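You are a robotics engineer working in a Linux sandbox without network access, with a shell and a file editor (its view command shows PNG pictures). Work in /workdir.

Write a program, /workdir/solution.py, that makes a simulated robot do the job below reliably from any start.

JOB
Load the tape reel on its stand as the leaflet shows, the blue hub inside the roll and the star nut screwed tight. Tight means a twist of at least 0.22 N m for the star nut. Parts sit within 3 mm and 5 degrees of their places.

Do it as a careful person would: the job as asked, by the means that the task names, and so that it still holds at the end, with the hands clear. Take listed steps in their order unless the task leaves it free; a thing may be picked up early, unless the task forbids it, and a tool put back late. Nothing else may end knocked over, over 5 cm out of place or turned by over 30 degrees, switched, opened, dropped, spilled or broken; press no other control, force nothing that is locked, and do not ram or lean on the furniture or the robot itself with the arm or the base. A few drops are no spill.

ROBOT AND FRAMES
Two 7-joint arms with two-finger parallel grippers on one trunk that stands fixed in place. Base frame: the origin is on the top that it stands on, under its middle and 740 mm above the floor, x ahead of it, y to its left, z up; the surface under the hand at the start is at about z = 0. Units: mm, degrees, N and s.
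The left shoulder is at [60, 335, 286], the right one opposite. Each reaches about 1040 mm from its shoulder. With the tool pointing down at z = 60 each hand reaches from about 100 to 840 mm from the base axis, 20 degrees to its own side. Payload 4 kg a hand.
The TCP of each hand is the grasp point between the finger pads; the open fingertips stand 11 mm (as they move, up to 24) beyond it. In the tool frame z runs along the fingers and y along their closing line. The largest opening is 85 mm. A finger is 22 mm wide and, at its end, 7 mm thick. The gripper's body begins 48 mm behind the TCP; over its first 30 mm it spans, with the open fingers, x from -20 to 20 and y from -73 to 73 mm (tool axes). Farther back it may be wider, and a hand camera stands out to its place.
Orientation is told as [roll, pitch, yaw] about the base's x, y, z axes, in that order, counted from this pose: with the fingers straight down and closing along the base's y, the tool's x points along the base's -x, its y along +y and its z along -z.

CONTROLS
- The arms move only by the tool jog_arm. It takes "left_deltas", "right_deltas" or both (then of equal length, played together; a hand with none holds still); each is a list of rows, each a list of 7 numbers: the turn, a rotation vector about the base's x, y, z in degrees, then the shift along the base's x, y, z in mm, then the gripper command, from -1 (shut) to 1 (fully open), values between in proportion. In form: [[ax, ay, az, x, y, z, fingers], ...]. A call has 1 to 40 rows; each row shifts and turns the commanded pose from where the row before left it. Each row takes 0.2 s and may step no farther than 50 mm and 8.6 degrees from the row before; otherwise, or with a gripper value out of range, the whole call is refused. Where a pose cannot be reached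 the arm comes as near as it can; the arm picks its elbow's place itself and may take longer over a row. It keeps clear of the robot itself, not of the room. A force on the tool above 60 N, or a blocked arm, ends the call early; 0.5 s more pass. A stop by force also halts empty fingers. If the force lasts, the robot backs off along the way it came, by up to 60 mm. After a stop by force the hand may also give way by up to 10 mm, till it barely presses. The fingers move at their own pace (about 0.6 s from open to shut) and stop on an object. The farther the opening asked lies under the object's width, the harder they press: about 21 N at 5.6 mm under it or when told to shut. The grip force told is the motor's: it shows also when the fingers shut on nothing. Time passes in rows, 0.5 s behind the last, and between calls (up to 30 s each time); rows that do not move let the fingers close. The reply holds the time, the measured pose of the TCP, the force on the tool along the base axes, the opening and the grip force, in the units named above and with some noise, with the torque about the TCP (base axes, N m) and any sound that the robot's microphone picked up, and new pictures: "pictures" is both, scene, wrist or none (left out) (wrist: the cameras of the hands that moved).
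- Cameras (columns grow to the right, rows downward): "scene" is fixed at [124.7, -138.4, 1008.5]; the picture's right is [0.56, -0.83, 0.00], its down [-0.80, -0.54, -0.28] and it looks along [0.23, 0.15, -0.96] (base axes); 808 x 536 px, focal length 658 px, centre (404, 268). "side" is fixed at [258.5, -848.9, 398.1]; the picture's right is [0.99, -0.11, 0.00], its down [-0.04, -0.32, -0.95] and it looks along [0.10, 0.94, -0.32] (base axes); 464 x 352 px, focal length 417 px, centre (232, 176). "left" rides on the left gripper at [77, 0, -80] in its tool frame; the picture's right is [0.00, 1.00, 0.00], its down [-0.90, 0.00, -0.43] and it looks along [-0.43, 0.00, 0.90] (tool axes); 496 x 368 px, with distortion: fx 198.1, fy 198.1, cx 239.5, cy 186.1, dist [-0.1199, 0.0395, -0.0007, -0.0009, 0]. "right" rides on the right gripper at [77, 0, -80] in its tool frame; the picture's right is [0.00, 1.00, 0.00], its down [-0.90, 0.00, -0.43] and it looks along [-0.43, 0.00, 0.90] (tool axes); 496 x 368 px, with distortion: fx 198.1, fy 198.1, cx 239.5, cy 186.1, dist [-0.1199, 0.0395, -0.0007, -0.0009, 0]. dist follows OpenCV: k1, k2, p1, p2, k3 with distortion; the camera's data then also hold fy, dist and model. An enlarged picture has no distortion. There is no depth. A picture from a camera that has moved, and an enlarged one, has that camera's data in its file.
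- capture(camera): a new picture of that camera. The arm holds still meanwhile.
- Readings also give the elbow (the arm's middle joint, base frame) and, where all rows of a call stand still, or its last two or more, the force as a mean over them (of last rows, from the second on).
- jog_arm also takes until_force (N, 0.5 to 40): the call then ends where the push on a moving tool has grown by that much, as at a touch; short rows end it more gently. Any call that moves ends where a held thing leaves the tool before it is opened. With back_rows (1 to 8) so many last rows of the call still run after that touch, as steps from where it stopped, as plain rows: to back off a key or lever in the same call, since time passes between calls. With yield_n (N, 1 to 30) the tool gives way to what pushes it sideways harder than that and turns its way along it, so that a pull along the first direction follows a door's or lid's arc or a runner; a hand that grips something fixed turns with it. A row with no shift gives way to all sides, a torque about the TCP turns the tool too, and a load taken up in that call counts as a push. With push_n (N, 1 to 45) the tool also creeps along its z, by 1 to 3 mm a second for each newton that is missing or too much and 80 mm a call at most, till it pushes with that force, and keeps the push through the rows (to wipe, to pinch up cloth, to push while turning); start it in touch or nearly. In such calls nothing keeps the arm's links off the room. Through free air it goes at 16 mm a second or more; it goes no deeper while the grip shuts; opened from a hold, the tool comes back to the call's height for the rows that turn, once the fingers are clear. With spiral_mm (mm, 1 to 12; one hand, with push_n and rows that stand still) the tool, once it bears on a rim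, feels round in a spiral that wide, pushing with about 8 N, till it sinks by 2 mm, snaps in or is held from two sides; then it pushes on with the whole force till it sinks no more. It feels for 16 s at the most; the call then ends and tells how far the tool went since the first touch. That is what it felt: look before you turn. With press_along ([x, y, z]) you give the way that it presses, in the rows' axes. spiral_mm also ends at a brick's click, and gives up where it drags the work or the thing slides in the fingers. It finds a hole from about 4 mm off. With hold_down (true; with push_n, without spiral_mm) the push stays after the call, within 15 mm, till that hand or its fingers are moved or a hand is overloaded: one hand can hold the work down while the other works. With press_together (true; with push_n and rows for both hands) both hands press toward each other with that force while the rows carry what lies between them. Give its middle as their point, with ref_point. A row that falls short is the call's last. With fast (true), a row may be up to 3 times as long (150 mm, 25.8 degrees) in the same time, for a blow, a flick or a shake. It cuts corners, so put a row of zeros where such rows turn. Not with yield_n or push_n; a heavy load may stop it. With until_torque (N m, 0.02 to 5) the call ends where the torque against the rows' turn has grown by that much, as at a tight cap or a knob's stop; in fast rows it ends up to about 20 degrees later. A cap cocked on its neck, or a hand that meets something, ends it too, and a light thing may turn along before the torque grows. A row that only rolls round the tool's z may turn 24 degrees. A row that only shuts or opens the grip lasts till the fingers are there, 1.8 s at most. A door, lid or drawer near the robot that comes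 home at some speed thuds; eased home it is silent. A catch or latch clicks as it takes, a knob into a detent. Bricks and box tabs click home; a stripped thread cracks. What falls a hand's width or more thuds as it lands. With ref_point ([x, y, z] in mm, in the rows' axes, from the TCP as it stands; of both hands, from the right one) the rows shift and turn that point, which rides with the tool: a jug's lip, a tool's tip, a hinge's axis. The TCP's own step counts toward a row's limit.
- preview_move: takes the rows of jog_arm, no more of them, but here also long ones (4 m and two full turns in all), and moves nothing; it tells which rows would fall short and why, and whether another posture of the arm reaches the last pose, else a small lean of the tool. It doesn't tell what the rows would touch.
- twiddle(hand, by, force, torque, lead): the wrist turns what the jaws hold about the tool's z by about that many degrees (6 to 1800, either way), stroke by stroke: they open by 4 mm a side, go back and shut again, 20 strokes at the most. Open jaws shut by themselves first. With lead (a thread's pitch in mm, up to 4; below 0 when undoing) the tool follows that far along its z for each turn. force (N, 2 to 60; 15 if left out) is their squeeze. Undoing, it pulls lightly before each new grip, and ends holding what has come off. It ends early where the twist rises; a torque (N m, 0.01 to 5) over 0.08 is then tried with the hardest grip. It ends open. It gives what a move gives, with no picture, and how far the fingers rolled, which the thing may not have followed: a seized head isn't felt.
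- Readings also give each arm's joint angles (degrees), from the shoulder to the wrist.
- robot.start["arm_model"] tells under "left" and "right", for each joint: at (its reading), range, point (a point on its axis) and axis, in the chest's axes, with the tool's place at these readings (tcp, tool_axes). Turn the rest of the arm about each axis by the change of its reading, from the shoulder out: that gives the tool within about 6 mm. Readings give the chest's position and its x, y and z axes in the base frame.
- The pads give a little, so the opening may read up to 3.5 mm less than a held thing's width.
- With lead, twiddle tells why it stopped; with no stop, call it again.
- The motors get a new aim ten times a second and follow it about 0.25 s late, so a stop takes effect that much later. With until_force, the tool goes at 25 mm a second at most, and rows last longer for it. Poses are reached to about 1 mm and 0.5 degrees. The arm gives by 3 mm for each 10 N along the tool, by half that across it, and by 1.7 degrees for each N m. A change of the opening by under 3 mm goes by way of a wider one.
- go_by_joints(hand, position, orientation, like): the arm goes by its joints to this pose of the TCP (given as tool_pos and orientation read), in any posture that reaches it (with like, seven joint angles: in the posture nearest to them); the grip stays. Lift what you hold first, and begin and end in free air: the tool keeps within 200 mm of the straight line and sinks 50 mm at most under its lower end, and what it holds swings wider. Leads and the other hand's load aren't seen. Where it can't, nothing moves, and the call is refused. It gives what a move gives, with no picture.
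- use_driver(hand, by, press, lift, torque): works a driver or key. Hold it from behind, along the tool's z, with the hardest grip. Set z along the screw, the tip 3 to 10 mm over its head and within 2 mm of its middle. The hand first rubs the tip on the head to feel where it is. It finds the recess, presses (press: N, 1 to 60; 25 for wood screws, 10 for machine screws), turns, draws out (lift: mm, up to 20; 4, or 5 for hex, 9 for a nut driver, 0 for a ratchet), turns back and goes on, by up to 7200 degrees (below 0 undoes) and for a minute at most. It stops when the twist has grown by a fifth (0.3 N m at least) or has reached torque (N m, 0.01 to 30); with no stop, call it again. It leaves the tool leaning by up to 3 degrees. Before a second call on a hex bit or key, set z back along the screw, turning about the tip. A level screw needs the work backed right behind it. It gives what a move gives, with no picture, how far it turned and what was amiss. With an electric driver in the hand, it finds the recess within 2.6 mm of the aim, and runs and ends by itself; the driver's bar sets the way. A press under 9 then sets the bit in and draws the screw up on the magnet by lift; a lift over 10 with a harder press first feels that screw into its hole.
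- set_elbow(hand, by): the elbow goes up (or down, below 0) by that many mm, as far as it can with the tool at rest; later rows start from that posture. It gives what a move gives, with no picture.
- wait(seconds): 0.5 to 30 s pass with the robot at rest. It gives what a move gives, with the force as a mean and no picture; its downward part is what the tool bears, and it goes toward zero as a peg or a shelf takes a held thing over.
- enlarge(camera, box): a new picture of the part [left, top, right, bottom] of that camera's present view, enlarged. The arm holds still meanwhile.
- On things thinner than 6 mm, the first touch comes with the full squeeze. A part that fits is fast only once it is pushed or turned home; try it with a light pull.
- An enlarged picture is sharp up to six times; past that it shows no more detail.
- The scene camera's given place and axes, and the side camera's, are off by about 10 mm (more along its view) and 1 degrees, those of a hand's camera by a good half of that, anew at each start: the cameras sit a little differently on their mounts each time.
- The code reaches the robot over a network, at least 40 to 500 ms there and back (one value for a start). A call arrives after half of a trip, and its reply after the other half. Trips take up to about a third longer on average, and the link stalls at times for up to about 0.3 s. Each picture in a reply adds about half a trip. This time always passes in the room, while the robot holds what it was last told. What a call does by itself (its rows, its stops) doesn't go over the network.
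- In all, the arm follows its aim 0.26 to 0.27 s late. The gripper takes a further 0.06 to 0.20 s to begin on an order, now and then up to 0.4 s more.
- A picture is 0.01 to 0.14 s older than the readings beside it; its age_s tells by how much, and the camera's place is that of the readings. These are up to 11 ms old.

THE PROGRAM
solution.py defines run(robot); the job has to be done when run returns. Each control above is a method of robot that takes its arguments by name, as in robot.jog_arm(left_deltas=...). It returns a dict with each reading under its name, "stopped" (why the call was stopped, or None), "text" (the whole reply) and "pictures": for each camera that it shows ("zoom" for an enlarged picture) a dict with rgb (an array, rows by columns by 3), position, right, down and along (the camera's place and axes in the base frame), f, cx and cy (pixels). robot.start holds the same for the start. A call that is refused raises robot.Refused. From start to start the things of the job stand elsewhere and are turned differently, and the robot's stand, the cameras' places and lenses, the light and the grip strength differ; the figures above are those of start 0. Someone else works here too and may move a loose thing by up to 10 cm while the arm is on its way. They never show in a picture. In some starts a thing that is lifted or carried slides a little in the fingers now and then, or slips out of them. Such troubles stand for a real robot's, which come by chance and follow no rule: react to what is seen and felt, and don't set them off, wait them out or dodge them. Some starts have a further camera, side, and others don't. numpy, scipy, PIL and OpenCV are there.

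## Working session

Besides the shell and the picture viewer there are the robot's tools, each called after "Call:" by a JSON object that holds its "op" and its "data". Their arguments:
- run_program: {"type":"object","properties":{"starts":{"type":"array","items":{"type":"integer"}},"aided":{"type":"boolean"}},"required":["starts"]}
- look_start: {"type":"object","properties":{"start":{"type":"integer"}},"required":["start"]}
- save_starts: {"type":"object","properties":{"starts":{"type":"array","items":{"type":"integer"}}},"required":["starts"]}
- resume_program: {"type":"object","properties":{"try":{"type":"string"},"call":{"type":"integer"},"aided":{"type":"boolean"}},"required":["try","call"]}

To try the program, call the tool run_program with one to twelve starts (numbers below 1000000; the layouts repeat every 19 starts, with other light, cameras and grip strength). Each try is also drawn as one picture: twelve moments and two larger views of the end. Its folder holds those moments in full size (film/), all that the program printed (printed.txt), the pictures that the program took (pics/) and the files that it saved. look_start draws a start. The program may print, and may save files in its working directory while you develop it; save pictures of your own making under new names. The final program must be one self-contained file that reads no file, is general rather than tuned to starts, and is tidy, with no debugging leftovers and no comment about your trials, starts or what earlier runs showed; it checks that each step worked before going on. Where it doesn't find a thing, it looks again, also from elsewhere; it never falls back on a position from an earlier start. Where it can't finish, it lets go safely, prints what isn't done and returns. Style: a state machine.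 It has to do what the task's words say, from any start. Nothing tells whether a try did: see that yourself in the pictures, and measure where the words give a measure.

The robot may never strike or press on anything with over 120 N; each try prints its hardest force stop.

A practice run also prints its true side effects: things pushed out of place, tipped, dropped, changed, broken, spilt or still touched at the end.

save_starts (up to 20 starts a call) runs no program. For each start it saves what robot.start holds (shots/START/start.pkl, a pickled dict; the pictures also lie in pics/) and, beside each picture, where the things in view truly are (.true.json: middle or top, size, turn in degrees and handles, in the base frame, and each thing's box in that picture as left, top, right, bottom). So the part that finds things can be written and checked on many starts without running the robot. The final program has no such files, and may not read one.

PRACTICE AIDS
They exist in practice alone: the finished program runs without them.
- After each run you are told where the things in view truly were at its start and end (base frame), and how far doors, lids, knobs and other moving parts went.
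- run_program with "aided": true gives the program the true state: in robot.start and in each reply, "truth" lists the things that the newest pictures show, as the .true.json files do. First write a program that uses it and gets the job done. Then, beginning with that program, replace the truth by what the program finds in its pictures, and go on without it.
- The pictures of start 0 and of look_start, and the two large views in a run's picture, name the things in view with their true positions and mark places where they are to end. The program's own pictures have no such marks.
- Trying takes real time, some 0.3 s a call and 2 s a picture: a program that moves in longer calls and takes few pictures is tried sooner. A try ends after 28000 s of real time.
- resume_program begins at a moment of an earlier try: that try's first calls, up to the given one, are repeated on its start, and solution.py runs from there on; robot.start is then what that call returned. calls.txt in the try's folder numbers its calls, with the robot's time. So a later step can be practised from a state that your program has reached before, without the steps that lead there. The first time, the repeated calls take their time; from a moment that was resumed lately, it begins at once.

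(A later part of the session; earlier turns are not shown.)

```bash
cd /workdir; ls; ls runs; cat w/build.sh; wc -l w/*.py; cat w/p1.py
```

```text
pics
runs
shots
solution.py
start0
w
002_start0
003_start0
004_start0
005_start0
006_start0
007_start0
008_start0
009_start0
010_start0
011_start0
012_start0
012_start18
012_start2
012_start8
013_start0
014_start0
015_start0
016_start1
016_start18
016_start2
016_start8
#!/bin/bash
cd /workdir
if [ "$1" = final ]; then cat w/p1.py w/p2.py w/p3.py | grep -v '# dev$' > solution.py
else cat w/p1.py w/p2.py w/p3.py w/dev.py > solution.py; fi
python -c "import ast;ast.parse(open('/workdir/solution.py').read())" && wc -l solution.py
    21 w/a.py
    36 w/b.py
    15 w/c.py
    43 w/collect.py
    26 w/d.py
    36 w/dev.py
    22 w/e.py
    30 w/f.py
    25 w/g.py
    22 w/h.py
     7 w/i.py
    31 w/j.py
    13 w/k.py
    28 w/lay.py
    68 w/lib0.py
   412 w/p1.py
   370 w/p1_old.py
   272 w/p2.py
   170 w/p2_old.py
   485 w/p3.py
    21 w/show.py
  2153 total
"""Load the tape reel on its stand and tighten the star nut.

Lengths are in mm, angles in degrees and forces in N, all in the base frame unless told otherwise.
A part's pose is [x, y, z, tilt about x, tilt about y, yaw] of the middle of its underside.
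"""
import copy
from dataclasses import dataclass
from enum import Enum, auto

import cv2
import numpy as np
from scipy.optimize import least_squares
from scipy.spatial.transform import Rotation

# --------------------------------------------------------------------- the work

PLATE_HALF, PLATE_TOP = (60.0, 45.0), 12.0      # the stand's plate
SOCKET_HALF, SOCKET_Z = (49.0, 34.0), 14.6      # the sockets of its four screws
SPINDLE_RADIUS, SPINDLE_TOP = 6.0, 100.5
THREAD_PITCH = 1.75
TIGHT = 0.35                                    # N m, well over the 0.22 asked for
LOBE_CIRCLE, LOBE_RADIUS = 17.5, 6.5            # the star nut's lobes
WINDOW_CIRCLE, WINDOW_RADIUS = 46.0, 11.2       # the white flange's windows
LEAFLET_TOP = 265.0


@dataclass(frozen=True)
class Part:
    name: str
    colour: str
    face: tuple        # inner radius, outer radius and height of its main face
    radius: float
    height: float
    rims: tuple        # radius and height of each circle that shows from above
    width: float       # opening of the fingers that hold it
    tip: float         # height of the fingertips over its underside
    entry: float       # height of its underside where it meets what guides it
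    seat: float        # height of its underside on the stand


CORK = Part("cork ring", "cork", (9, 22, 10), 24, 10, ((24, 10), (6.2, 9.7)), 48, 2.5, 100.5, 30)
GREY = Part("grey flange", "pale", (22, 63, 3), 66, 16, ((65.8, 3.3), (15, 14.8), (6, 15.6)), 30, 5.5, 100.5, 40)
ROLL = Part("tape roll", "red", (43, 54, 20), 56, 20, ((56, 19.2), (41, 20.3), (37.9, 20.3)), 53, 5.0, 47, 43)
HUB = Part("blue hub", "blue", (17, 35, 20), 37.5, 34, ((37.2, 20.5), (15, 33.5), (6.1, 34)), 30, 22.5, 87, 43)
WHITE = Part("white flange", "pale", (59, 64, 3), 66, 16, ((66, 3.5), (22, 15.7), (15.1, 16.2)), 44, 5.5, 77, 63)
COLLAR = Part("thrust collar", "pale", (9, 20, 12), 22, 12, ((22, 11.9), (6.15, 11.8)), 44, 2.5, 100.5, 79)
NUT = Part("star nut", "neutral", (8, 18, 20), 24, 22, ((6.35, 21.1),), 43, 8.0, 100.5, 91)
ORDER = (CORK, GREY, ROLL, HUB, WHITE, COLLAR, NUT)
FOOT = {CORK: 0.8, ROLL: 1.3, HUB: 3.5, COLLAR: 0.8}    # height of the lower edge of the outer wall


def unit(angle):
    a = np.radians(angle)
    return np.stack([np.cos(a), np.sin(a)], -1)


def azimuth(v):
    return float(np.degrees(np.arctan2(v[1], v[0])))


def at(xy, z):
    xy = np.asarray(xy, float)[..., :2]
    return np.concatenate([xy, np.broadcast_to(np.asarray(z, float), xy.shape[:-1])[..., None]], -1)


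def norm(v):
    return float(np.linalg.norm(v))


def apart(a, b):
    """The level distance between places."""
    return np.linalg.norm(np.asarray(a, float)[..., :2] - np.asarray(b, float)[..., :2], axis=-1)


def turn(rotvec):
    return Rotation.from_rotvec(rotvec, degrees=True).as_matrix()


def hand_axes(yaw, lean=0.0, roll=0.0):
    """The hand's own frame: z runs up the fingers, y along their closing line, -x to the camera."""
    return Rotation.from_euler("xyz", [roll, lean, yaw], degrees=True).as_matrix()


def fingertips(gap):
    """How far the fingertips stand beyond the TCP at this opening."""
    return float(np.interp(gap, (0, 18, 30, 48, 60, 72, 85), (24, 24.3, 23.7, 21.5, 19, 15.6, 11)))


# ----------------------------------------------------------------------- vision

CAMERA_PLACE = np.array([-77.0, 0.0, 80.0])     # in the hand's frame
CAMERA_AXES = np.array([[0.0, 0.902, 0.432], [1.0, 0.0, 0.0], [0.0, 0.432, -0.902]])


class Camera:
    """Where a picture was taken from; a hand's camera also has a mount error and fingers in view."""

    def __init__(self, picture, mount=np.zeros(6), gap=None):
        self.given = (np.array(picture["position"], float),
                      np.stack([picture["right"], picture["down"], picture["along"]], 1))
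        self.f = float(picture["f"])
        self.centre = np.array([picture["cx"], picture["cy"]]) - 0.5
        self.size = np.array(picture["rgb"].shape[1::-1])
        self.dist = picture.get("dist")
        self.gap = gap
        self.spindle = None             # its place, if it may hide something
        self.hand = self.given[1] @ CAMERA_AXES.T
        self.tcp = self.given[0] - self.hand @ CAMERA_PLACE
        self.remount(mount)

    def remount(self, mount):
        """Correct the given camera by a shift and a turn in its own axes."""
        position, axes = self.given
        self.position = position + axes @ mount[:3]
        self.axes = axes @ turn(mount[3:])

    def from_hand(self):
        """The same, with all places told in the hand's frame."""
        other = copy.copy(self)
        other.position, other.axes = (self.position - self.tcp) @ self.hand, self.hand.T @ self.axes
        other.tcp, other.hand = np.zeros(3), np.eye(3)
        return other

    def project(self, points):
        local = (np.asarray(points, float) - self.position) @ self.axes
        s = np.clip(local[..., :2] / np.maximum(local[..., 2:], 1e-3), -3, 3)
        if self.dist is not None:
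            k1, k2, p1, p2, k3 = self.dist
            x, y = s[..., 0], s[..., 1]
            r2 = x * x + y * y
            gain = 1 + r2 * (k1 + r2 * (k2 + r2 * k3))
            s = np.stack([x * gain + 2 * p1 * x * y + p2 * (r2 + 2 * x * x),
                          y * gain + 2 * p2 * x * y + p1 * (r2 + 2 * y * y)], -1)
        return self.centre + self.f * s

    def shows(self, points):
        """Which points lie in the picture, and not behind the hand's fingers."""
        pixels = self.project(points)
        seen = np.all((pixels > 1) & (pixels < self.size - 2), -1)
        if self.gap is not None:
            eye = (self.position - self.tcp) @ self.hand
            rays = (points - self.position) @ self.hand
            for x in (-12.0, 0.0, 12.0):
                share = np.minimum((x - eye[0]) / np.maximum(rays[..., 0], 1e-3), 1)
                p = eye + share[..., None] * rays
                beside = (np.abs(p[..., 1]) > self.gap / 2 - 1.5) & (p[..., 2] > -fingertips(self.gap) - 2)
                seen &= ~((p[..., 0] > -12.5) & (beside | (p[..., 2] > 35)))
        if self.spindle is not None:
            rays = self.position - points
            nearest = np.sum((self.spindle - points[..., :2]) * rays[..., :2], -1) / apart(rays, (0, 0)) ** 2
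            share = np.clip(nearest, 0, np.maximum(SPINDLE_TOP - points[..., 2], 0) / rays[..., 2])
            seen &= (apart(points + share[..., None] * rays, self.spindle) > 7.5) | (points[..., 2] > SPINDLE_TOP)
        return seen

    def scale(self, point):
        """Pixels for each mm at that point."""
        return self.f / max((np.asarray(point) - self.position) @ self.axes[:, 2], 1.0)


class View(Camera):
    """A picture with its camera. Its tint is log(blue/red), log(blue/green) and log(brightness),
    each less that of the table."""

    def __init__(self, picture, mount=np.zeros(6), gap=None):
        super().__init__(picture, mount, gap)
        soft = cv2.GaussianBlur(picture["rgb"].astype(np.float32), (0, 0), 0.8) + 8
        red, green, blue = cv2.split(np.log(soft))
        tint = cv2.merge([blue - red, blue - green, np.log(soft.mean(2))])
        bluish = (tint[..., 0] > 0.22) & (tint[..., 1] > 0.03) & (tint[..., 1] < 0.3) & (tint[..., 2] > 4)
        table = np.median(tint[bluish], 0) if bluish.mean() > 0.02 else (0.41, 0.15, 5.0)
        self.tint = tint - np.float32(table)
        self.picture = picture  # dev

    def sample(self, pixels):
        """The tint at a 2-D array of pixels."""
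        return cv2.remap(self.tint, pixels.astype(np.float32), None, cv2.INTER_LINEAR, borderMode=cv2.BORDER_REPLICATE)

    def colours(self, points):
        """For each colour class, which of the points (a 2-D array of them) show it."""
        u, v, light = np.moveaxis(self.sample(self.project(points)), -1, 0)
        neutral = (u < -0.21) & (u > -0.72) & (v > -0.36) & (v < 0.02)
        classes = {"table": (u >= -0.21) & (v < 0.12) & (v > -0.13) & (light > -0.75),
                   "blue": (u > -0.05) & (v >= 0.12),
                   "red": (u <= -0.65) & (v > -0.24),
                   "cork": (u <= -0.72) & (v <= -0.3),
                   "neutral": neutral | ((light < -0.75) & (u < 0) & (u > -0.72)),
                   "pale": neutral & (light > -0.45),
                   "dark": light < -0.38}
        seen = self.shows(points)
        return {name: (mask & seen).astype(np.float32) for name, mask in classes.items()}


def ground_grid(centre, half, pitch):
    steps = pitch * np.arange(-np.ceil(half / pitch), np.ceil(half / pitch) + 1)
    return np.stack(np.meshgrid(centre[0] + steps, centre[1] + steps, indexing="ij"), -1)


def spread(image, kernel):
    """The mean of an image under a kernel, at every place."""
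    return cv2.filter2D(image, -1, (kernel / kernel.sum()).astype(np.float32), borderType=cv2.BORDER_CONSTANT)


def ring_mean(image, inner, outer, pitch):
    r = apart(ground_grid((0, 0), outer, pitch), (0, 0))
    return spread(image, (r >= inner) & (r <= outer))


def peak(score):
    return np.unravel_index(score.argmax(), score.shape)


def find_part(view, part, centre, half):
    """Places within half of centre where the part's colour lies in its shape, best first: (score, xy)."""
    inner, outer, z = part.face
    pitch = 2.0 if part.radius < 30 or half < 200 else 3.0
    grid = ground_grid(centre, half + part.radius + 20, pitch)
    colours = view.colours(at(grid, z))
    own, table = colours[part.colour], colours["table"]
    fill = ring_mean(own, inner, outer, pitch)
    around = ring_mean(table, part.radius + 5, part.radius + 16, pitch)
    score = fill + 0.3 * around - 0.5 * ring_mean(own, part.radius + 2, part.radius + 9, pitch)
    valid = (fill > 0.55) & (around > 0.3)
    if part in (GREY, WHITE):
        windows = ring_mean(table, WINDOW_CIRCLE - 6, WINDOW_CIRCLE + 6, pitch)
        valid &= (windows < 0.12) & (fill > 0.75) if part is GREY else (windows > 0.15) & (windows < 0.6)
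        valid &= ring_mean(own, 24, 32, pitch) > 0.6
    if part in (COLLAR, NUT):
        dark = ring_mean(colours["dark"], 11, 22, pitch)
        score -= np.minimum(dark, 0.3) if part is COLLAR else 0.3 - np.minimum(dark, 0.3)
        valid &= (around > 0.5) & (ring_mean(table, 13, 17, pitch) < 0.2)
    score[~valid | (apart(grid, centre) > half)] = 0
    matches = []
    while score.max() > 0.6 and len(matches) < 8:
        matches.append((float(score.max()), grid[peak(score)]))
        score[apart(grid, matches[-1][1]) < part.radius + 15] = 0
    return matches


def outline(part, pose, eye):
    """Points on the edges of a part that show from eye, and their outward normals, in its own frame."""
    eye = pose_axes(pose).T @ (eye - pose[:3])
    pieces = []

    def arc(centre, radius, angles, near, far):
        out = unit(angles)
        xy = np.asarray(centre) + radius * out
        pieces.append(np.c_[at(xy, np.where(np.sum((eye[:2] - xy) * out, 1) > 0, near, far)), at(out, 0)])

    for radius, z in part.rims:
        arc((0, 0), radius, np.arange(0, 360, 5.0 if radius > 10 else 9.0), z, z)
    if part in FOOT:
        angles = np.arange(0, 360, 5.0)
        wall_seen = (unit(angles) @ eye[:2] - part.radius) / norm(eye) * part.face[2]
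        arc((0, 0), part.radius, angles[wall_seen > 2.0], FOOT[part], FOOT[part])
    for angle in range(0, 360, 60):
        if part is NUT:
            arc(LOBE_CIRCLE * unit(angle), LOBE_RADIUS, angle + np.arange(-60, 61, 10.0), 9.0, 19.5)
        if part is WHITE:
            arc(WINDOW_CIRCLE * unit(angle), WINDOW_RADIUS, np.arange(0, 360, 20.0), 3.0, 3.0)
    return np.hsplit(np.vstack(pieces), 2)


def pose_axes(pose):
    pose = np.asarray(pose)
    return turn(pose[..., 3:6] * (1, 1, 0)) @ turn(pose[..., 3:6] * (0, 0, 1))


def placed(points, pose):
    """Points of a part at one pose, or at each of several."""
    return points @ np.swapaxes(pose_axes(pose), -1, -2) + np.asarray(pose)[..., None, :3]


def contrast(view, part, poses, width):
    """How much of the part's outline has a change of tint across it, for each of the poses."""
    points, normals = outline(part, poses[len(poses) // 2], view.position)
    outer, inner = (view.sample(view.project(placed(points + side * normals, poses))) for side in (width, -width))
    seen = view.shows(placed(points, poses))
    change = np.minimum(np.linalg.norm(outer - inner, axis=-1) / 0.25, 1)
    return np.sum(change * seen, 1) / np.maximum(seen.sum(1), 0.6 * len(points))


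def find_edges(view, points, normals, reach):
    """The strongest edge within reach (mm) across each point: its pixel, normal and validity."""
    pixels = view.project(points)
    along = view.project(points + 0.1 * np.cross((0, 0, 1), normals)) - pixels
    along /= np.linalg.norm(along, axis=1, keepdims=True) + 1e-9
    across = along[:, ::-1] * (1, -1)
    span = max(reach * view.scale(points.mean(0)), 2.0)
    steps = np.linspace(-span - 1, span + 1, 2 * int(2 * span + 2) + 1)
    line = pixels[:, None] + steps[None, :, None] * across[:, None]
    profile = sum(view.sample(line + side * along[:, None]) for side in (-1.5, 0, 1.5)) / 3
    strength = np.linalg.norm(profile[:, 2:] - profile[:, :-2], axis=2)
    left, mid, right = strength[:, :-2], strength[:, 1:-1], strength[:, 2:]
    peaks = np.where((mid >= left) & (mid > right), mid, 0) * np.exp(-0.5 * (steps[2:-2] / span) ** 2)
    rows, best = np.arange(len(points)), peaks.argmax(1)
    a, b, c = left[rows, best], mid[rows, best], right[rows, best]
    shift = steps[best + 2] + (steps[1] - steps[0]) * np.clip(0.5 * (a - c) / (a - 2 * b + c - 1e-9), -1, 1)
    return pixels + shift[:, None] * across, across, peaks[rows, best] > 0.015


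def fit_outline(view, part, pose, slack, reaches=(2.5, 1.5, 1.2)):
    """Move a part's outline onto the picture's edges.

    slack tells how far each number of the pose may stray (0: not at all).
    Returns the pose and the share of the outline that lies on an edge.
    """
    start, pose, slack = np.array(pose, float), np.array(pose, float), np.array(slack, float)
    free = slack > 0
    share = 0.0
    for reach in reaches:
        local, normals = outline(part, pose, view.position)
        points = placed(local, pose)
        scale = view.scale(points.mean(0))
        seen = view.shows(points)
        pixels, across, found = find_edges(view, points, normals @ pose_axes(pose).T, reach)
        use = seen & found
        if use.sum() < 15:
            return start, 0.0

        def misfit(values):
            pose[free] = values
            gaps = np.sum((view.project(placed(local[use], pose)) - pixels[use]) * across[use], 1)
            return np.r_[gaps / scale, 0.3 * (values - start[free]) / slack[free]]

        result = least_squares(misfit, pose[free], loss="cauchy", f_scale=max(reach / 4, 0.5 / scale), max_nfev=15)
        gaps = misfit(result.x)[:use.sum()]
        share = np.sum(np.abs(gaps) < max(0.5, 0.8 / scale)) / max(seen.sum(), 0.6 * len(seen))
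    return pose, float(share)


def match_outline(view, part, pose, changes, slack):
    """Try a pose with all combinations of the changes to its six numbers, and refine the likeliest."""
    poses = pose + np.stack(np.meshgrid(*changes, indexing="ij"), -1).reshape(-1, 6)
    score = contrast(view, part, poses, 1.0)
    fits = [fit_outline(view, part, pose, slack)]
    for _ in range(3):
        best = poses[score.argmax()]
        fits.append(fit_outline(view, part, best, slack))
        score[np.linalg.norm((poses - best) / (3, 3, 5, 9, 9, 12), axis=1) < 1] = 0
    return max(fits, key=lambda fit: fit[1])


def locate(view, part, place, z=0.0):
    """The pose of a level part that lies near place, and how well it fits."""
    star = part in (NUT, WHITE)
    near = np.arange(-9, 9.1, 1.5)
    changes = (near, near, 0, 0, 0, np.arange(0, 60, 7.5) if star else 0)
    return match_outline(view, part, np.r_[place[:2], z, 0, 0, 0], changes, (9, 9, 0, 0, 0, 20 * star))


def find_stand(view, centre, half, yaws=range(0, 180, 6)):
    """The stand's plate by its pale rectangle on the table: (x, y, yaw, quality) or None."""
    pitch = 3.0
    grid = ground_grid(centre, half + 90, pitch)
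    colours = view.colours(at(grid, PLATE_TOP))
    offsets = ground_grid((0, 0), 90, pitch)
    best = (0, 0, 0, 0)
    for yaw in yaws:
        beyond = np.max(np.abs(offsets @ unit([yaw, yaw + 90]).T) - PLATE_HALF, -1)
        rim = spread(colours["pale"], (beyond < -2) & (beyond > -16))
        corners = spread(colours["pale"], (beyond < -2) & (apart(offsets, (0, 0)) > 58))
        around = spread(colours["table"], (beyond > 3) & (beyond < 14))
        score = np.minimum(rim, corners) * (0.3 + 0.7 * around)
        if score.max() > best[3]:
            best = (*grid[peak(score)], yaw, score.max())
    return np.array(best) if best[3] > 0.68 else None


def socket_points(stand):
    corners = np.array([(1, 1), (1, -1), (-1, -1), (-1, 1)]) * SOCKET_HALF
    return at(stand[:2] + corners @ unit([stand[2], stand[2] + 90]), SOCKET_Z)


def find_sockets(view, stand):
    """The pixels of the dark sockets in the stand's screws, by their index."""
    found = {}
    pitch = 0.25
    for index, point in enumerate(socket_points(stand)):
        grid = at(ground_grid(point, 13, pitch), SOCKET_Z)
        light = view.sample(view.project(grid))[..., 2]
        depth = ring_mean(light, 2.8, 4.0, pitch) - ring_mean(light, 0, 2.0, pitch)
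        depth[apart(grid, point) > 7.5] = 0
        if depth.max() < 0.2 or not view.shows(point):
            continue
        middle, level = grid[peak(depth)], np.exp(light)
        for _ in range(3):
            r = apart(grid, middle)
            floor, head = np.median(level[r < 1.2]), np.percentile(level[(r > 2.8) & (r < 3.8)], 30)
            weight = np.clip((head - level) / max(head - floor, 1e-3) - 0.3, 0, 0.4) * (r < 3.3) + 1e-9
            middle = np.tensordot(weight, grid, 2) / weight.sum()
        found[index] = view.project(middle)
    return found


def calibrate(sightings, stand):
    """The hand camera's mount and the stand's place that best explain the sockets seen.

    Returns them with the typical misfit in mm.
    """
    spreads = np.array([6, 6, 6, 0.7, 0.7, 0.7])

    def misfit(values):
        points = socket_points(values[6:])
        gaps = []
        for view, sockets in sightings:
            view.remount(values[:6])
            gaps += [(view.project(points[i]) - pixel) / view.scale(points[i]) for i, pixel in sockets.items()]
        return np.r_[np.ravel(gaps), 0.08 * values[:6] / spreads]

    result = least_squares(misfit, np.r_[np.zeros(6), stand[:3]])
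    result = least_squares(misfit, result.x, loss="cauchy", f_scale=0.25)
    return result.x[:6], result.x[6:], float(np.percentile(np.abs(misfit(result.x)[:-6]), 80))
```

```bash
cd /workdir; cat w/p2.py; cat w/dev.py
```

```text
# ----------------------------------------------------------------------- motion

UPPER_ARM, FOREARM, WRIST_TO_TCP = 420.8, 314.4, 309.5
WRIST_RANGE = (268.0, 690.0)                    # level distance from the shoulder
SHUT, OPEN = 0.0, 85.0
PARK_Z, TRAVEL_Z, LOOK_Z = 390.0, 320.0, 145.0


class Trouble(Exception):
    """A step did not work out."""


class Arm:
    """One arm with its gripper and camera.

    The wrist can't turn through the yaw that puts the camera toward the shoulder, so yaws are
    kept between the arm's heading and the heading plus 360 degrees. The lean is a turn about the
    closing line that points the fingers toward the camera's side.
    """

    def __init__(self, robot, side):
        self.robot, self.side = robot, side
        self.sign = 1 if side == "left" else -1
        self.shoulder = np.array([60.0, 333.0 * self.sign, 286.0])
        self.mount = np.zeros(6)
        self.bias = np.zeros(3)         # from the tool's readings to the camera's
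        self.spindle = None             # where this arm's camera puts it
        self.opening = OPEN
        self.read(robot.start, trust=1.0)

    def read(self, reply, trust=0.3):
        """Take in the readings, and draw the believed commanded pose toward the measured one."""
        def get(name):
            return np.array(reply[f"{self.side}_{name}"], float)

        self.position, self.force, self.torque = get("tool_pos") + self.bias, get("contact_force"), get("ft_torque")
        roll, lean, yaw = get("orientation")
        self.axes = hand_axes(yaw, lean, roll)
        self.gap, self.elbow = float(get("finger_gap")), get("elbow")
        self.stopped = reply.get("stopped")
        if trust == 1.0 or self.stopped:
            self.aim, self.aim_axes = self.position.copy(), self.axes.copy()
            self.yaw, self.lean = self.facing(self.position, yaw), float(lean)
        else:
            self.aim = self.aim + trust * (self.position - self.aim)
            slip = Rotation.from_matrix(self.axes @ self.aim_axes.T).as_rotvec(degrees=True)
            self.aim_axes = turn(trust * slip) @ self.aim_axes
        return reply

    def heading(self, xy):
        return azimuth(np.asarray(xy)[:2] - self.shoulder[:2])

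    def facing(self, xy, yaw):
        """The same yaw, counted within the wrist's range at that place."""
        return self.heading(xy) + (yaw - self.heading(xy)) % 360

    def easy_yaw(self, xy, margin=70.0):
        """The yaw nearest to the present one that is within margin of the wrist's middle there."""
        middle = self.heading(xy) + 180
        return float(np.clip(self.yaw, middle - margin, middle + margin))

    def reaches(self, xy, yaw, lean):
        wrist = np.asarray(xy)[..., :2] + WRIST_TO_TCP * np.sin(np.radians(lean)) * unit(yaw)
        radius = apart(wrist, self.shoulder)
        return (radius >= WRIST_RANGE[0]) & (radius <= WRIST_RANGE[1])

    def least_lean(self, xy, yaw):
        """The smallest lean with which the hand gets to a place, or None."""
        return next((lean for lean in sorted(range(-40, 57, 2), key=abs) if self.reaches(xy, yaw, lean)), None)

    def posture(self, position, yaw):
        """Joint angles for an upright hand, with the elbow straight over the line to the wrist."""
        wrist = position + (0, 0, WRIST_TO_TCP) - self.shoulder
        span = norm(wrist)

        def angle(a, b, opposite):
            return np.degrees(np.arccos(np.clip((a * a + b * b - opposite ** 2) / (2 * a * b), -1, 1)))

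        upper = np.degrees(np.arctan2(norm(wrist[:2]), wrist[2])) - angle(UPPER_ARM, span, FOREARM)
        elbow = 180 - angle(UPPER_ARM, FOREARM, span)
        heading = azimuth(wrist)
        return [-self.sign * heading, upper, 0.0, elbow, 0.0, 180 - upper - elbow,
                self.sign * (180 - (yaw - heading) % 360)]

    def jog(self, rows, trust=0.3, **options):
        rows = [[float(x) for x in row] + [self.opening / 42.5 - 1] for row in rows]
        return self.read(self.robot.jog_arm(**{f"{self.side}_deltas": rows}, **options), trust)

    def move(self, position, yaw=None, lean=None, step=30.0, feel=None):
        """Go straight to a pose. With feel (N), stop at a touch and return True if there was one."""
        position, origin = np.asarray(position, float), self.aim.copy()
        yaws = (self.yaw, self.yaw if yaw is None else yaw)
        leans = (self.lean, self.lean if lean is None else lean)
        swing = np.hypot(yaws[1] - yaws[0], leans[1] - leans[0])
        count = int(np.ceil(max(norm(position - origin) / step, swing / 7, 1)))
        speeds = np.r_[0.3, 0.7, np.ones(count - 2), 0.7, 0.3, 0] if step >= 10 and count >= 3 else np.ones(count)
        shares = np.cumsum(speeds) / speeds.sum()
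        for first in range(0, len(shares), 40):
            rows = []
            for share in shares[first:first + 40]:
                self.yaw, self.lean = np.interp(share, (0, 1), yaws), np.interp(share, (0, 1), leans)
                place, axes = origin + share * (position - origin), hand_axes(self.yaw, self.lean)
                rotvec = Rotation.from_matrix(axes @ self.aim_axes.T).as_rotvec(degrees=True)
                rows.append([*(rotvec * min(1, 8.5 / max(norm(rotvec), 1e-6))), *(place - self.aim)])
                self.aim, self.aim_axes = place, turn(rows[-1][:3]) @ self.aim_axes
            reply = self.jog(rows, **({"until_force": feel} if feel else {}))
            if self.stopped:
                log("stop", self.stopped, self.position, self.force, self.torque, self.gap)  # dev
                if feel:
                    return True
                raise Trouble(f"the {self.side} arm was stopped: {self.stopped}")
        if norm(self.position - position) > 10:
            self.read(reply, trust=1.0)
            raise Trouble(f"the {self.side} arm fell short of {position.round()}")
        return False

    def to_height(self, z, **options):
        return self.move(at(self.aim, z), **options)

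    def settle(self, position, across=0.6, height=1.0, **options):
        """Go to a place and correct until the measured pose is that close to it."""
        touched = self.move(position, **options)
        for _ in range(4):
            error = position - self.position
            if touched or (norm(error[:2]) < across and abs(error[2]) < height):
                break
            touched = self.move(self.aim + 0.75 * error, **options)
        return touched

    def circle_down(self, centre, radius, depth, feel):
        """Wind round an upright line while sinking slowly from a point on it, until a touch."""
        steps = np.arange(1, 33)
        path = centre + at(radius * np.minimum(steps / 4, 1)[:, None] * unit(45 * steps), -depth * steps / 32)
        shifts = np.diff(np.vstack([self.aim, path]), axis=0)
        self.aim = path[-1]
        self.jog(np.c_[np.zeros((32, 3)), shifts], until_force=feel)

    def swing_to(self, position, yaw):
        """Go through free air by the joints, which also sets the elbow upright."""
        try:
            reply = self.robot.go_by_joints(hand=self.side, position=position.tolist(),
                                            orientation=[0.0, 0.0, float((yaw + 180) % 360 - 180)],
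                                            like=[float(q) for q in self.posture(position, yaw)])
        except self.robot.Refused:
            self.move(position, self.facing(position, yaw), 0.0)
            return
        self.read(reply, trust=1.0)
        if self.stopped or norm(self.position - position) > 10:
            raise Trouble(f"the {self.side} arm didn't get to {position.round()}")

    def raise_elbow(self):
        """Bring the elbow back up if it has drifted sideways, where a wall may be."""
        if abs((self.elbow - self.shoulder)[:2] @ unit(self.heading(self.position) + 90)) > 70:
            log("elbow", self.elbow)  # dev
            self.read(self.robot.set_elbow(hand=self.side, by=200), trust=0.0)
            log("   ->", self.elbow)  # dev

    def grip(self, opening):
        self.opening = opening
        self.jog([[0] * 6], trust=0.0)

    def look(self):
        return View(self.robot.capture(camera=self.side)["pictures"][self.side], self.mount, self.gap)

    def look_closely(self, point, radius):
        """An enlarged picture of what lies within radius of a point."""
        right, down, along = (self.axes @ CAMERA_AXES).T
        camera = Camera(dict(self.robot.start["pictures"][self.side], right=right, down=down, along=along,
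                             position=self.position + self.axes @ CAMERA_PLACE), self.mount)
        half = np.clip(radius * camera.scale(point) / camera.size[1], 1 / 12, 0.49) * camera.size
        middle = np.clip(camera.project(point), half + 1, camera.size - half - 1)
        box = [int(round(x)) for x in (*(middle - half), *(middle + half))]
        return View(self.robot.enlarge(camera=self.side, box=box)["pictures"]["zoom"], self.mount, self.gap)


def hand_points(opening):
    """Points on the outside of the fingers, the gripper and its camera, in the hand's frame."""
    tips = fingertips(opening)
    levels = [(11, opening / 2 + 7, -tips), (11, opening / 2 + 16, 22 - tips), (20, opening / 2 + 33, 44 - tips),
              (20, 73, 48), (40, 73, 80)]
    points = [(x * a, y * b, z) for x, y, z in levels for a in (-1, 1) for b in (-1, -0.5, 0, 0.5, 1)]
    return np.array(points + [(x, y, 71) for x in (-100, -84, -67, 55) for y in (-20, 0, 20)], float)


# -------------------------------------------------------------------- the table

class Table:
    """What is known of the table: the stand, the loose parts, the bare top and the tall things."""

    PITCH = 5.0
    GRID = ground_grid((450, 50), 650, PITCH)
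    ROBOT_FEET = np.array([(0.0, 0.0), (60.0, 333.0), (60.0, -333.0)])

    def __init__(self):
        self.stand = None
        self.loaded = []
        self.places = {}
        self.bare = np.zeros(self.GRID.shape[:2], bool)
        self.to_tall = np.full(self.GRID.shape[:2], 500.0)

    def chart(self, view):
        """Learn the bare top and the distance to large things, such as the leaflet, from an overview."""
        def disc(radius):
            return (apart(ground_grid((0, 0), radius, self.PITCH), (0, 0)) <= radius).astype(np.uint8)

        colours = view.colours(at(self.GRID, 0))
        self.bare |= colours["table"] > 0
        things = np.uint8(colours["neutral"] + colours["red"] + colours["cork"] + colours["blue"] > 0)
        tall = cv2.morphologyEx(cv2.morphologyEx(things, cv2.MORPH_CLOSE, disc(10)), cv2.MORPH_OPEN, disc(80))
        outside, inside = (cv2.distanceTransform(mask, cv2.DIST_L2, 5) for mask in (1 - tall, tall))
        self.to_tall = np.minimum(self.PITCH * (outside - inside), 500)

    def read_map(self, image, xy):
        index = np.round((np.asarray(xy)[..., :2] - self.GRID[0, 0]) / self.PITCH).astype(int)
        index = np.clip(index, 0, len(image) - 1)
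        return image[index[..., 0], index[..., 1]]

    def sightings(self, view, part, centre, half, hands=()):
        """Where a picture seems to show the part, leaving out the robot and the other things."""
        for score, xy in find_part(view, part, centre, half):
            ray = at(xy, 0) - view.position
            behind_hand = any(norm(np.cross(hand + (0, 0, 60) - view.position, ray)) < 120 * norm(ray) for hand in hands)
            on_other = any(apart(xy, place) < other.radius for other, place in self.places.items()
                           if other.radius > part.radius + 5)
            if (not behind_hand and not on_other and apart(xy, self.stand) > 62 and xy[0] > 0
                    and apart(xy, self.ROBOT_FEET).min() > 80 and self.read_map(self.to_tall, xy) > 10):
                yield score, xy

    def note(self, view, centre, half, hands=()):
        """Bring the places of the loose parts up to date with a picture."""
        for part in sorted(set(ORDER) - set(self.loaded), key=lambda part: (-part.radius, part.name)):
            for score, xy in self.sightings(view, part, centre, half, hands):
                if score > 1.15 and apart(xy, self.places.get(part, xy)) < 140:
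                    self.places[part] = xy
                    break

    def stack_radius(self):
        return max([SPINDLE_RADIUS] + [part.radius for part in self.loaded])

    def posts(self, but):
        """The stand and the loose parts but one, as upright cylinders: (xy, radius, top)."""
        posts = [(self.stand, norm(PLATE_HALF), SOCKET_Z), (self.stand, SPINDLE_RADIUS, SPINDLE_TOP)]
        posts += [(self.stand, part.radius, part.seat + part.face[2]) for part in self.loaded]
        for part, place in self.places.items():
            if part is not but:
                posts += [(place, part.radius, part.face[2]), (place, min(part.radius, 22), part.height)]
        return posts

    def crowding(self, points, but):
        """A cost that rises steeply as the points come near anything but that part."""
        gaps = [np.maximum(apart(points, xy) - radius, points[:, 2] - top).min() for xy, radius, top in self.posts(but)]
        gaps.append(np.min(self.read_map(self.to_tall, points) + np.minimum(points[:, 2], LEAFLET_TOP) / 2) - 15)
        return float(np.sum(np.clip(20 - np.array(gaps), 0, 40) ** 3) / 250)

    def height_over(self, part, start, end):
        """How high the part must be carried on the straight way between two places."""
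        way = np.linspace(start[:2], end[:2], 40)
        tops = [top for xy, radius, top in self.posts(part) if apart(way, xy).min() < radius + part.radius + 6]
        return 10.0 + max(tops, default=0.0)

    def free_spots(self, part, near):
        """Places where the part may be set down and gripped again, the nearest first."""
        room = part.radius + 15
        spots = self.GRID[::2, ::2].reshape(-1, 2)
        fine = (self.read_map(ring_mean(np.float32(self.bare), 0, room, self.PITCH), spots) > 0.7)
        fine &= (self.read_map(self.to_tall, spots) > room + 30) & (apart(spots, self.stand) < 400)
        fine &= self.read_map(cv2.dilate(np.uint8(self.bare), np.ones((5, 5))), spots) > 0
        for xy, radius, _ in self.posts(part):
            fine &= apart(spots, xy) > radius + max(room, 50)
        return spots[fine][np.argsort(apart(spots[fine], near))]


import pickle
np.set_printoptions(precision=2,suppress=True,linewidth=220)
KEY={CORK:'cork',GREY:'grey',ROLL:'roll',HUB:'hub',WHITE:'white',COLLAR:'collar',NUT:'nut'}
SPY=None; KEPT=[]
class Spy:
    def __init__(s,r):
        global SPY; SPY=s; s.r=r; s.start=r.start; s.Refused=r.Refused; s.n=0; s.t=0; s.truth={}
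    def __getattr__(s,name):
        f=getattr(s.r,name)
        def g(**k):
            s.n+=1; o=f(**k); s.t=o.get('time_s',s.t)
            for t in o.get('truth') or []: s.truth[t['name']]=t
            for key in o:
                if 'sound' in key or 'heard' in key:
                    if o[key]: log('   sound',o[key])
            return o
        return g
def log(*a): print('[%d %.0fs]'%(SPY.n,SPY.t),*[x.replace('the force on the tool changed by as much as was asked; the commanded pose now lies on the row\'s line, as far along as the tool got','touch') if isinstance(x,str) else x for x in a])
def truth(p):
    return [(t['centre'],t['yaw'],t.get('tilt')) for n,t in SPY.truth.items() if KEY[p] in n]
def keep(tag,part,view,pose,hand=False):
    a=[a for a in JOB.arms if a is JOB.arm][0]
    KEPT.append(dict(tag=tag,part=part.name,n=SPY.n,pic=view.picture,gap=view.gap,pose=np.array(pose),hand=hand,
        mount=a.mount,spindle=view.spindle,truth=truth(part)))
def keep_chart(t):
    im=np.dstack([t.bare*255,np.clip(128+t.to_tall,0,255),(t.to_tall<0)*255]).astype(np.uint8)[::-1,::-1]
    cv2.imwrite('chart.png',cv2.resize(im,None,fx=2,fy=2))
def dump():
    pickle.dump(KEPT,open('kept.pkl','wb'))

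_init=Job.__init__
def _i(s,r):
    global JOB; JOB=s; _init(s,r)
Job.__init__=_i
```

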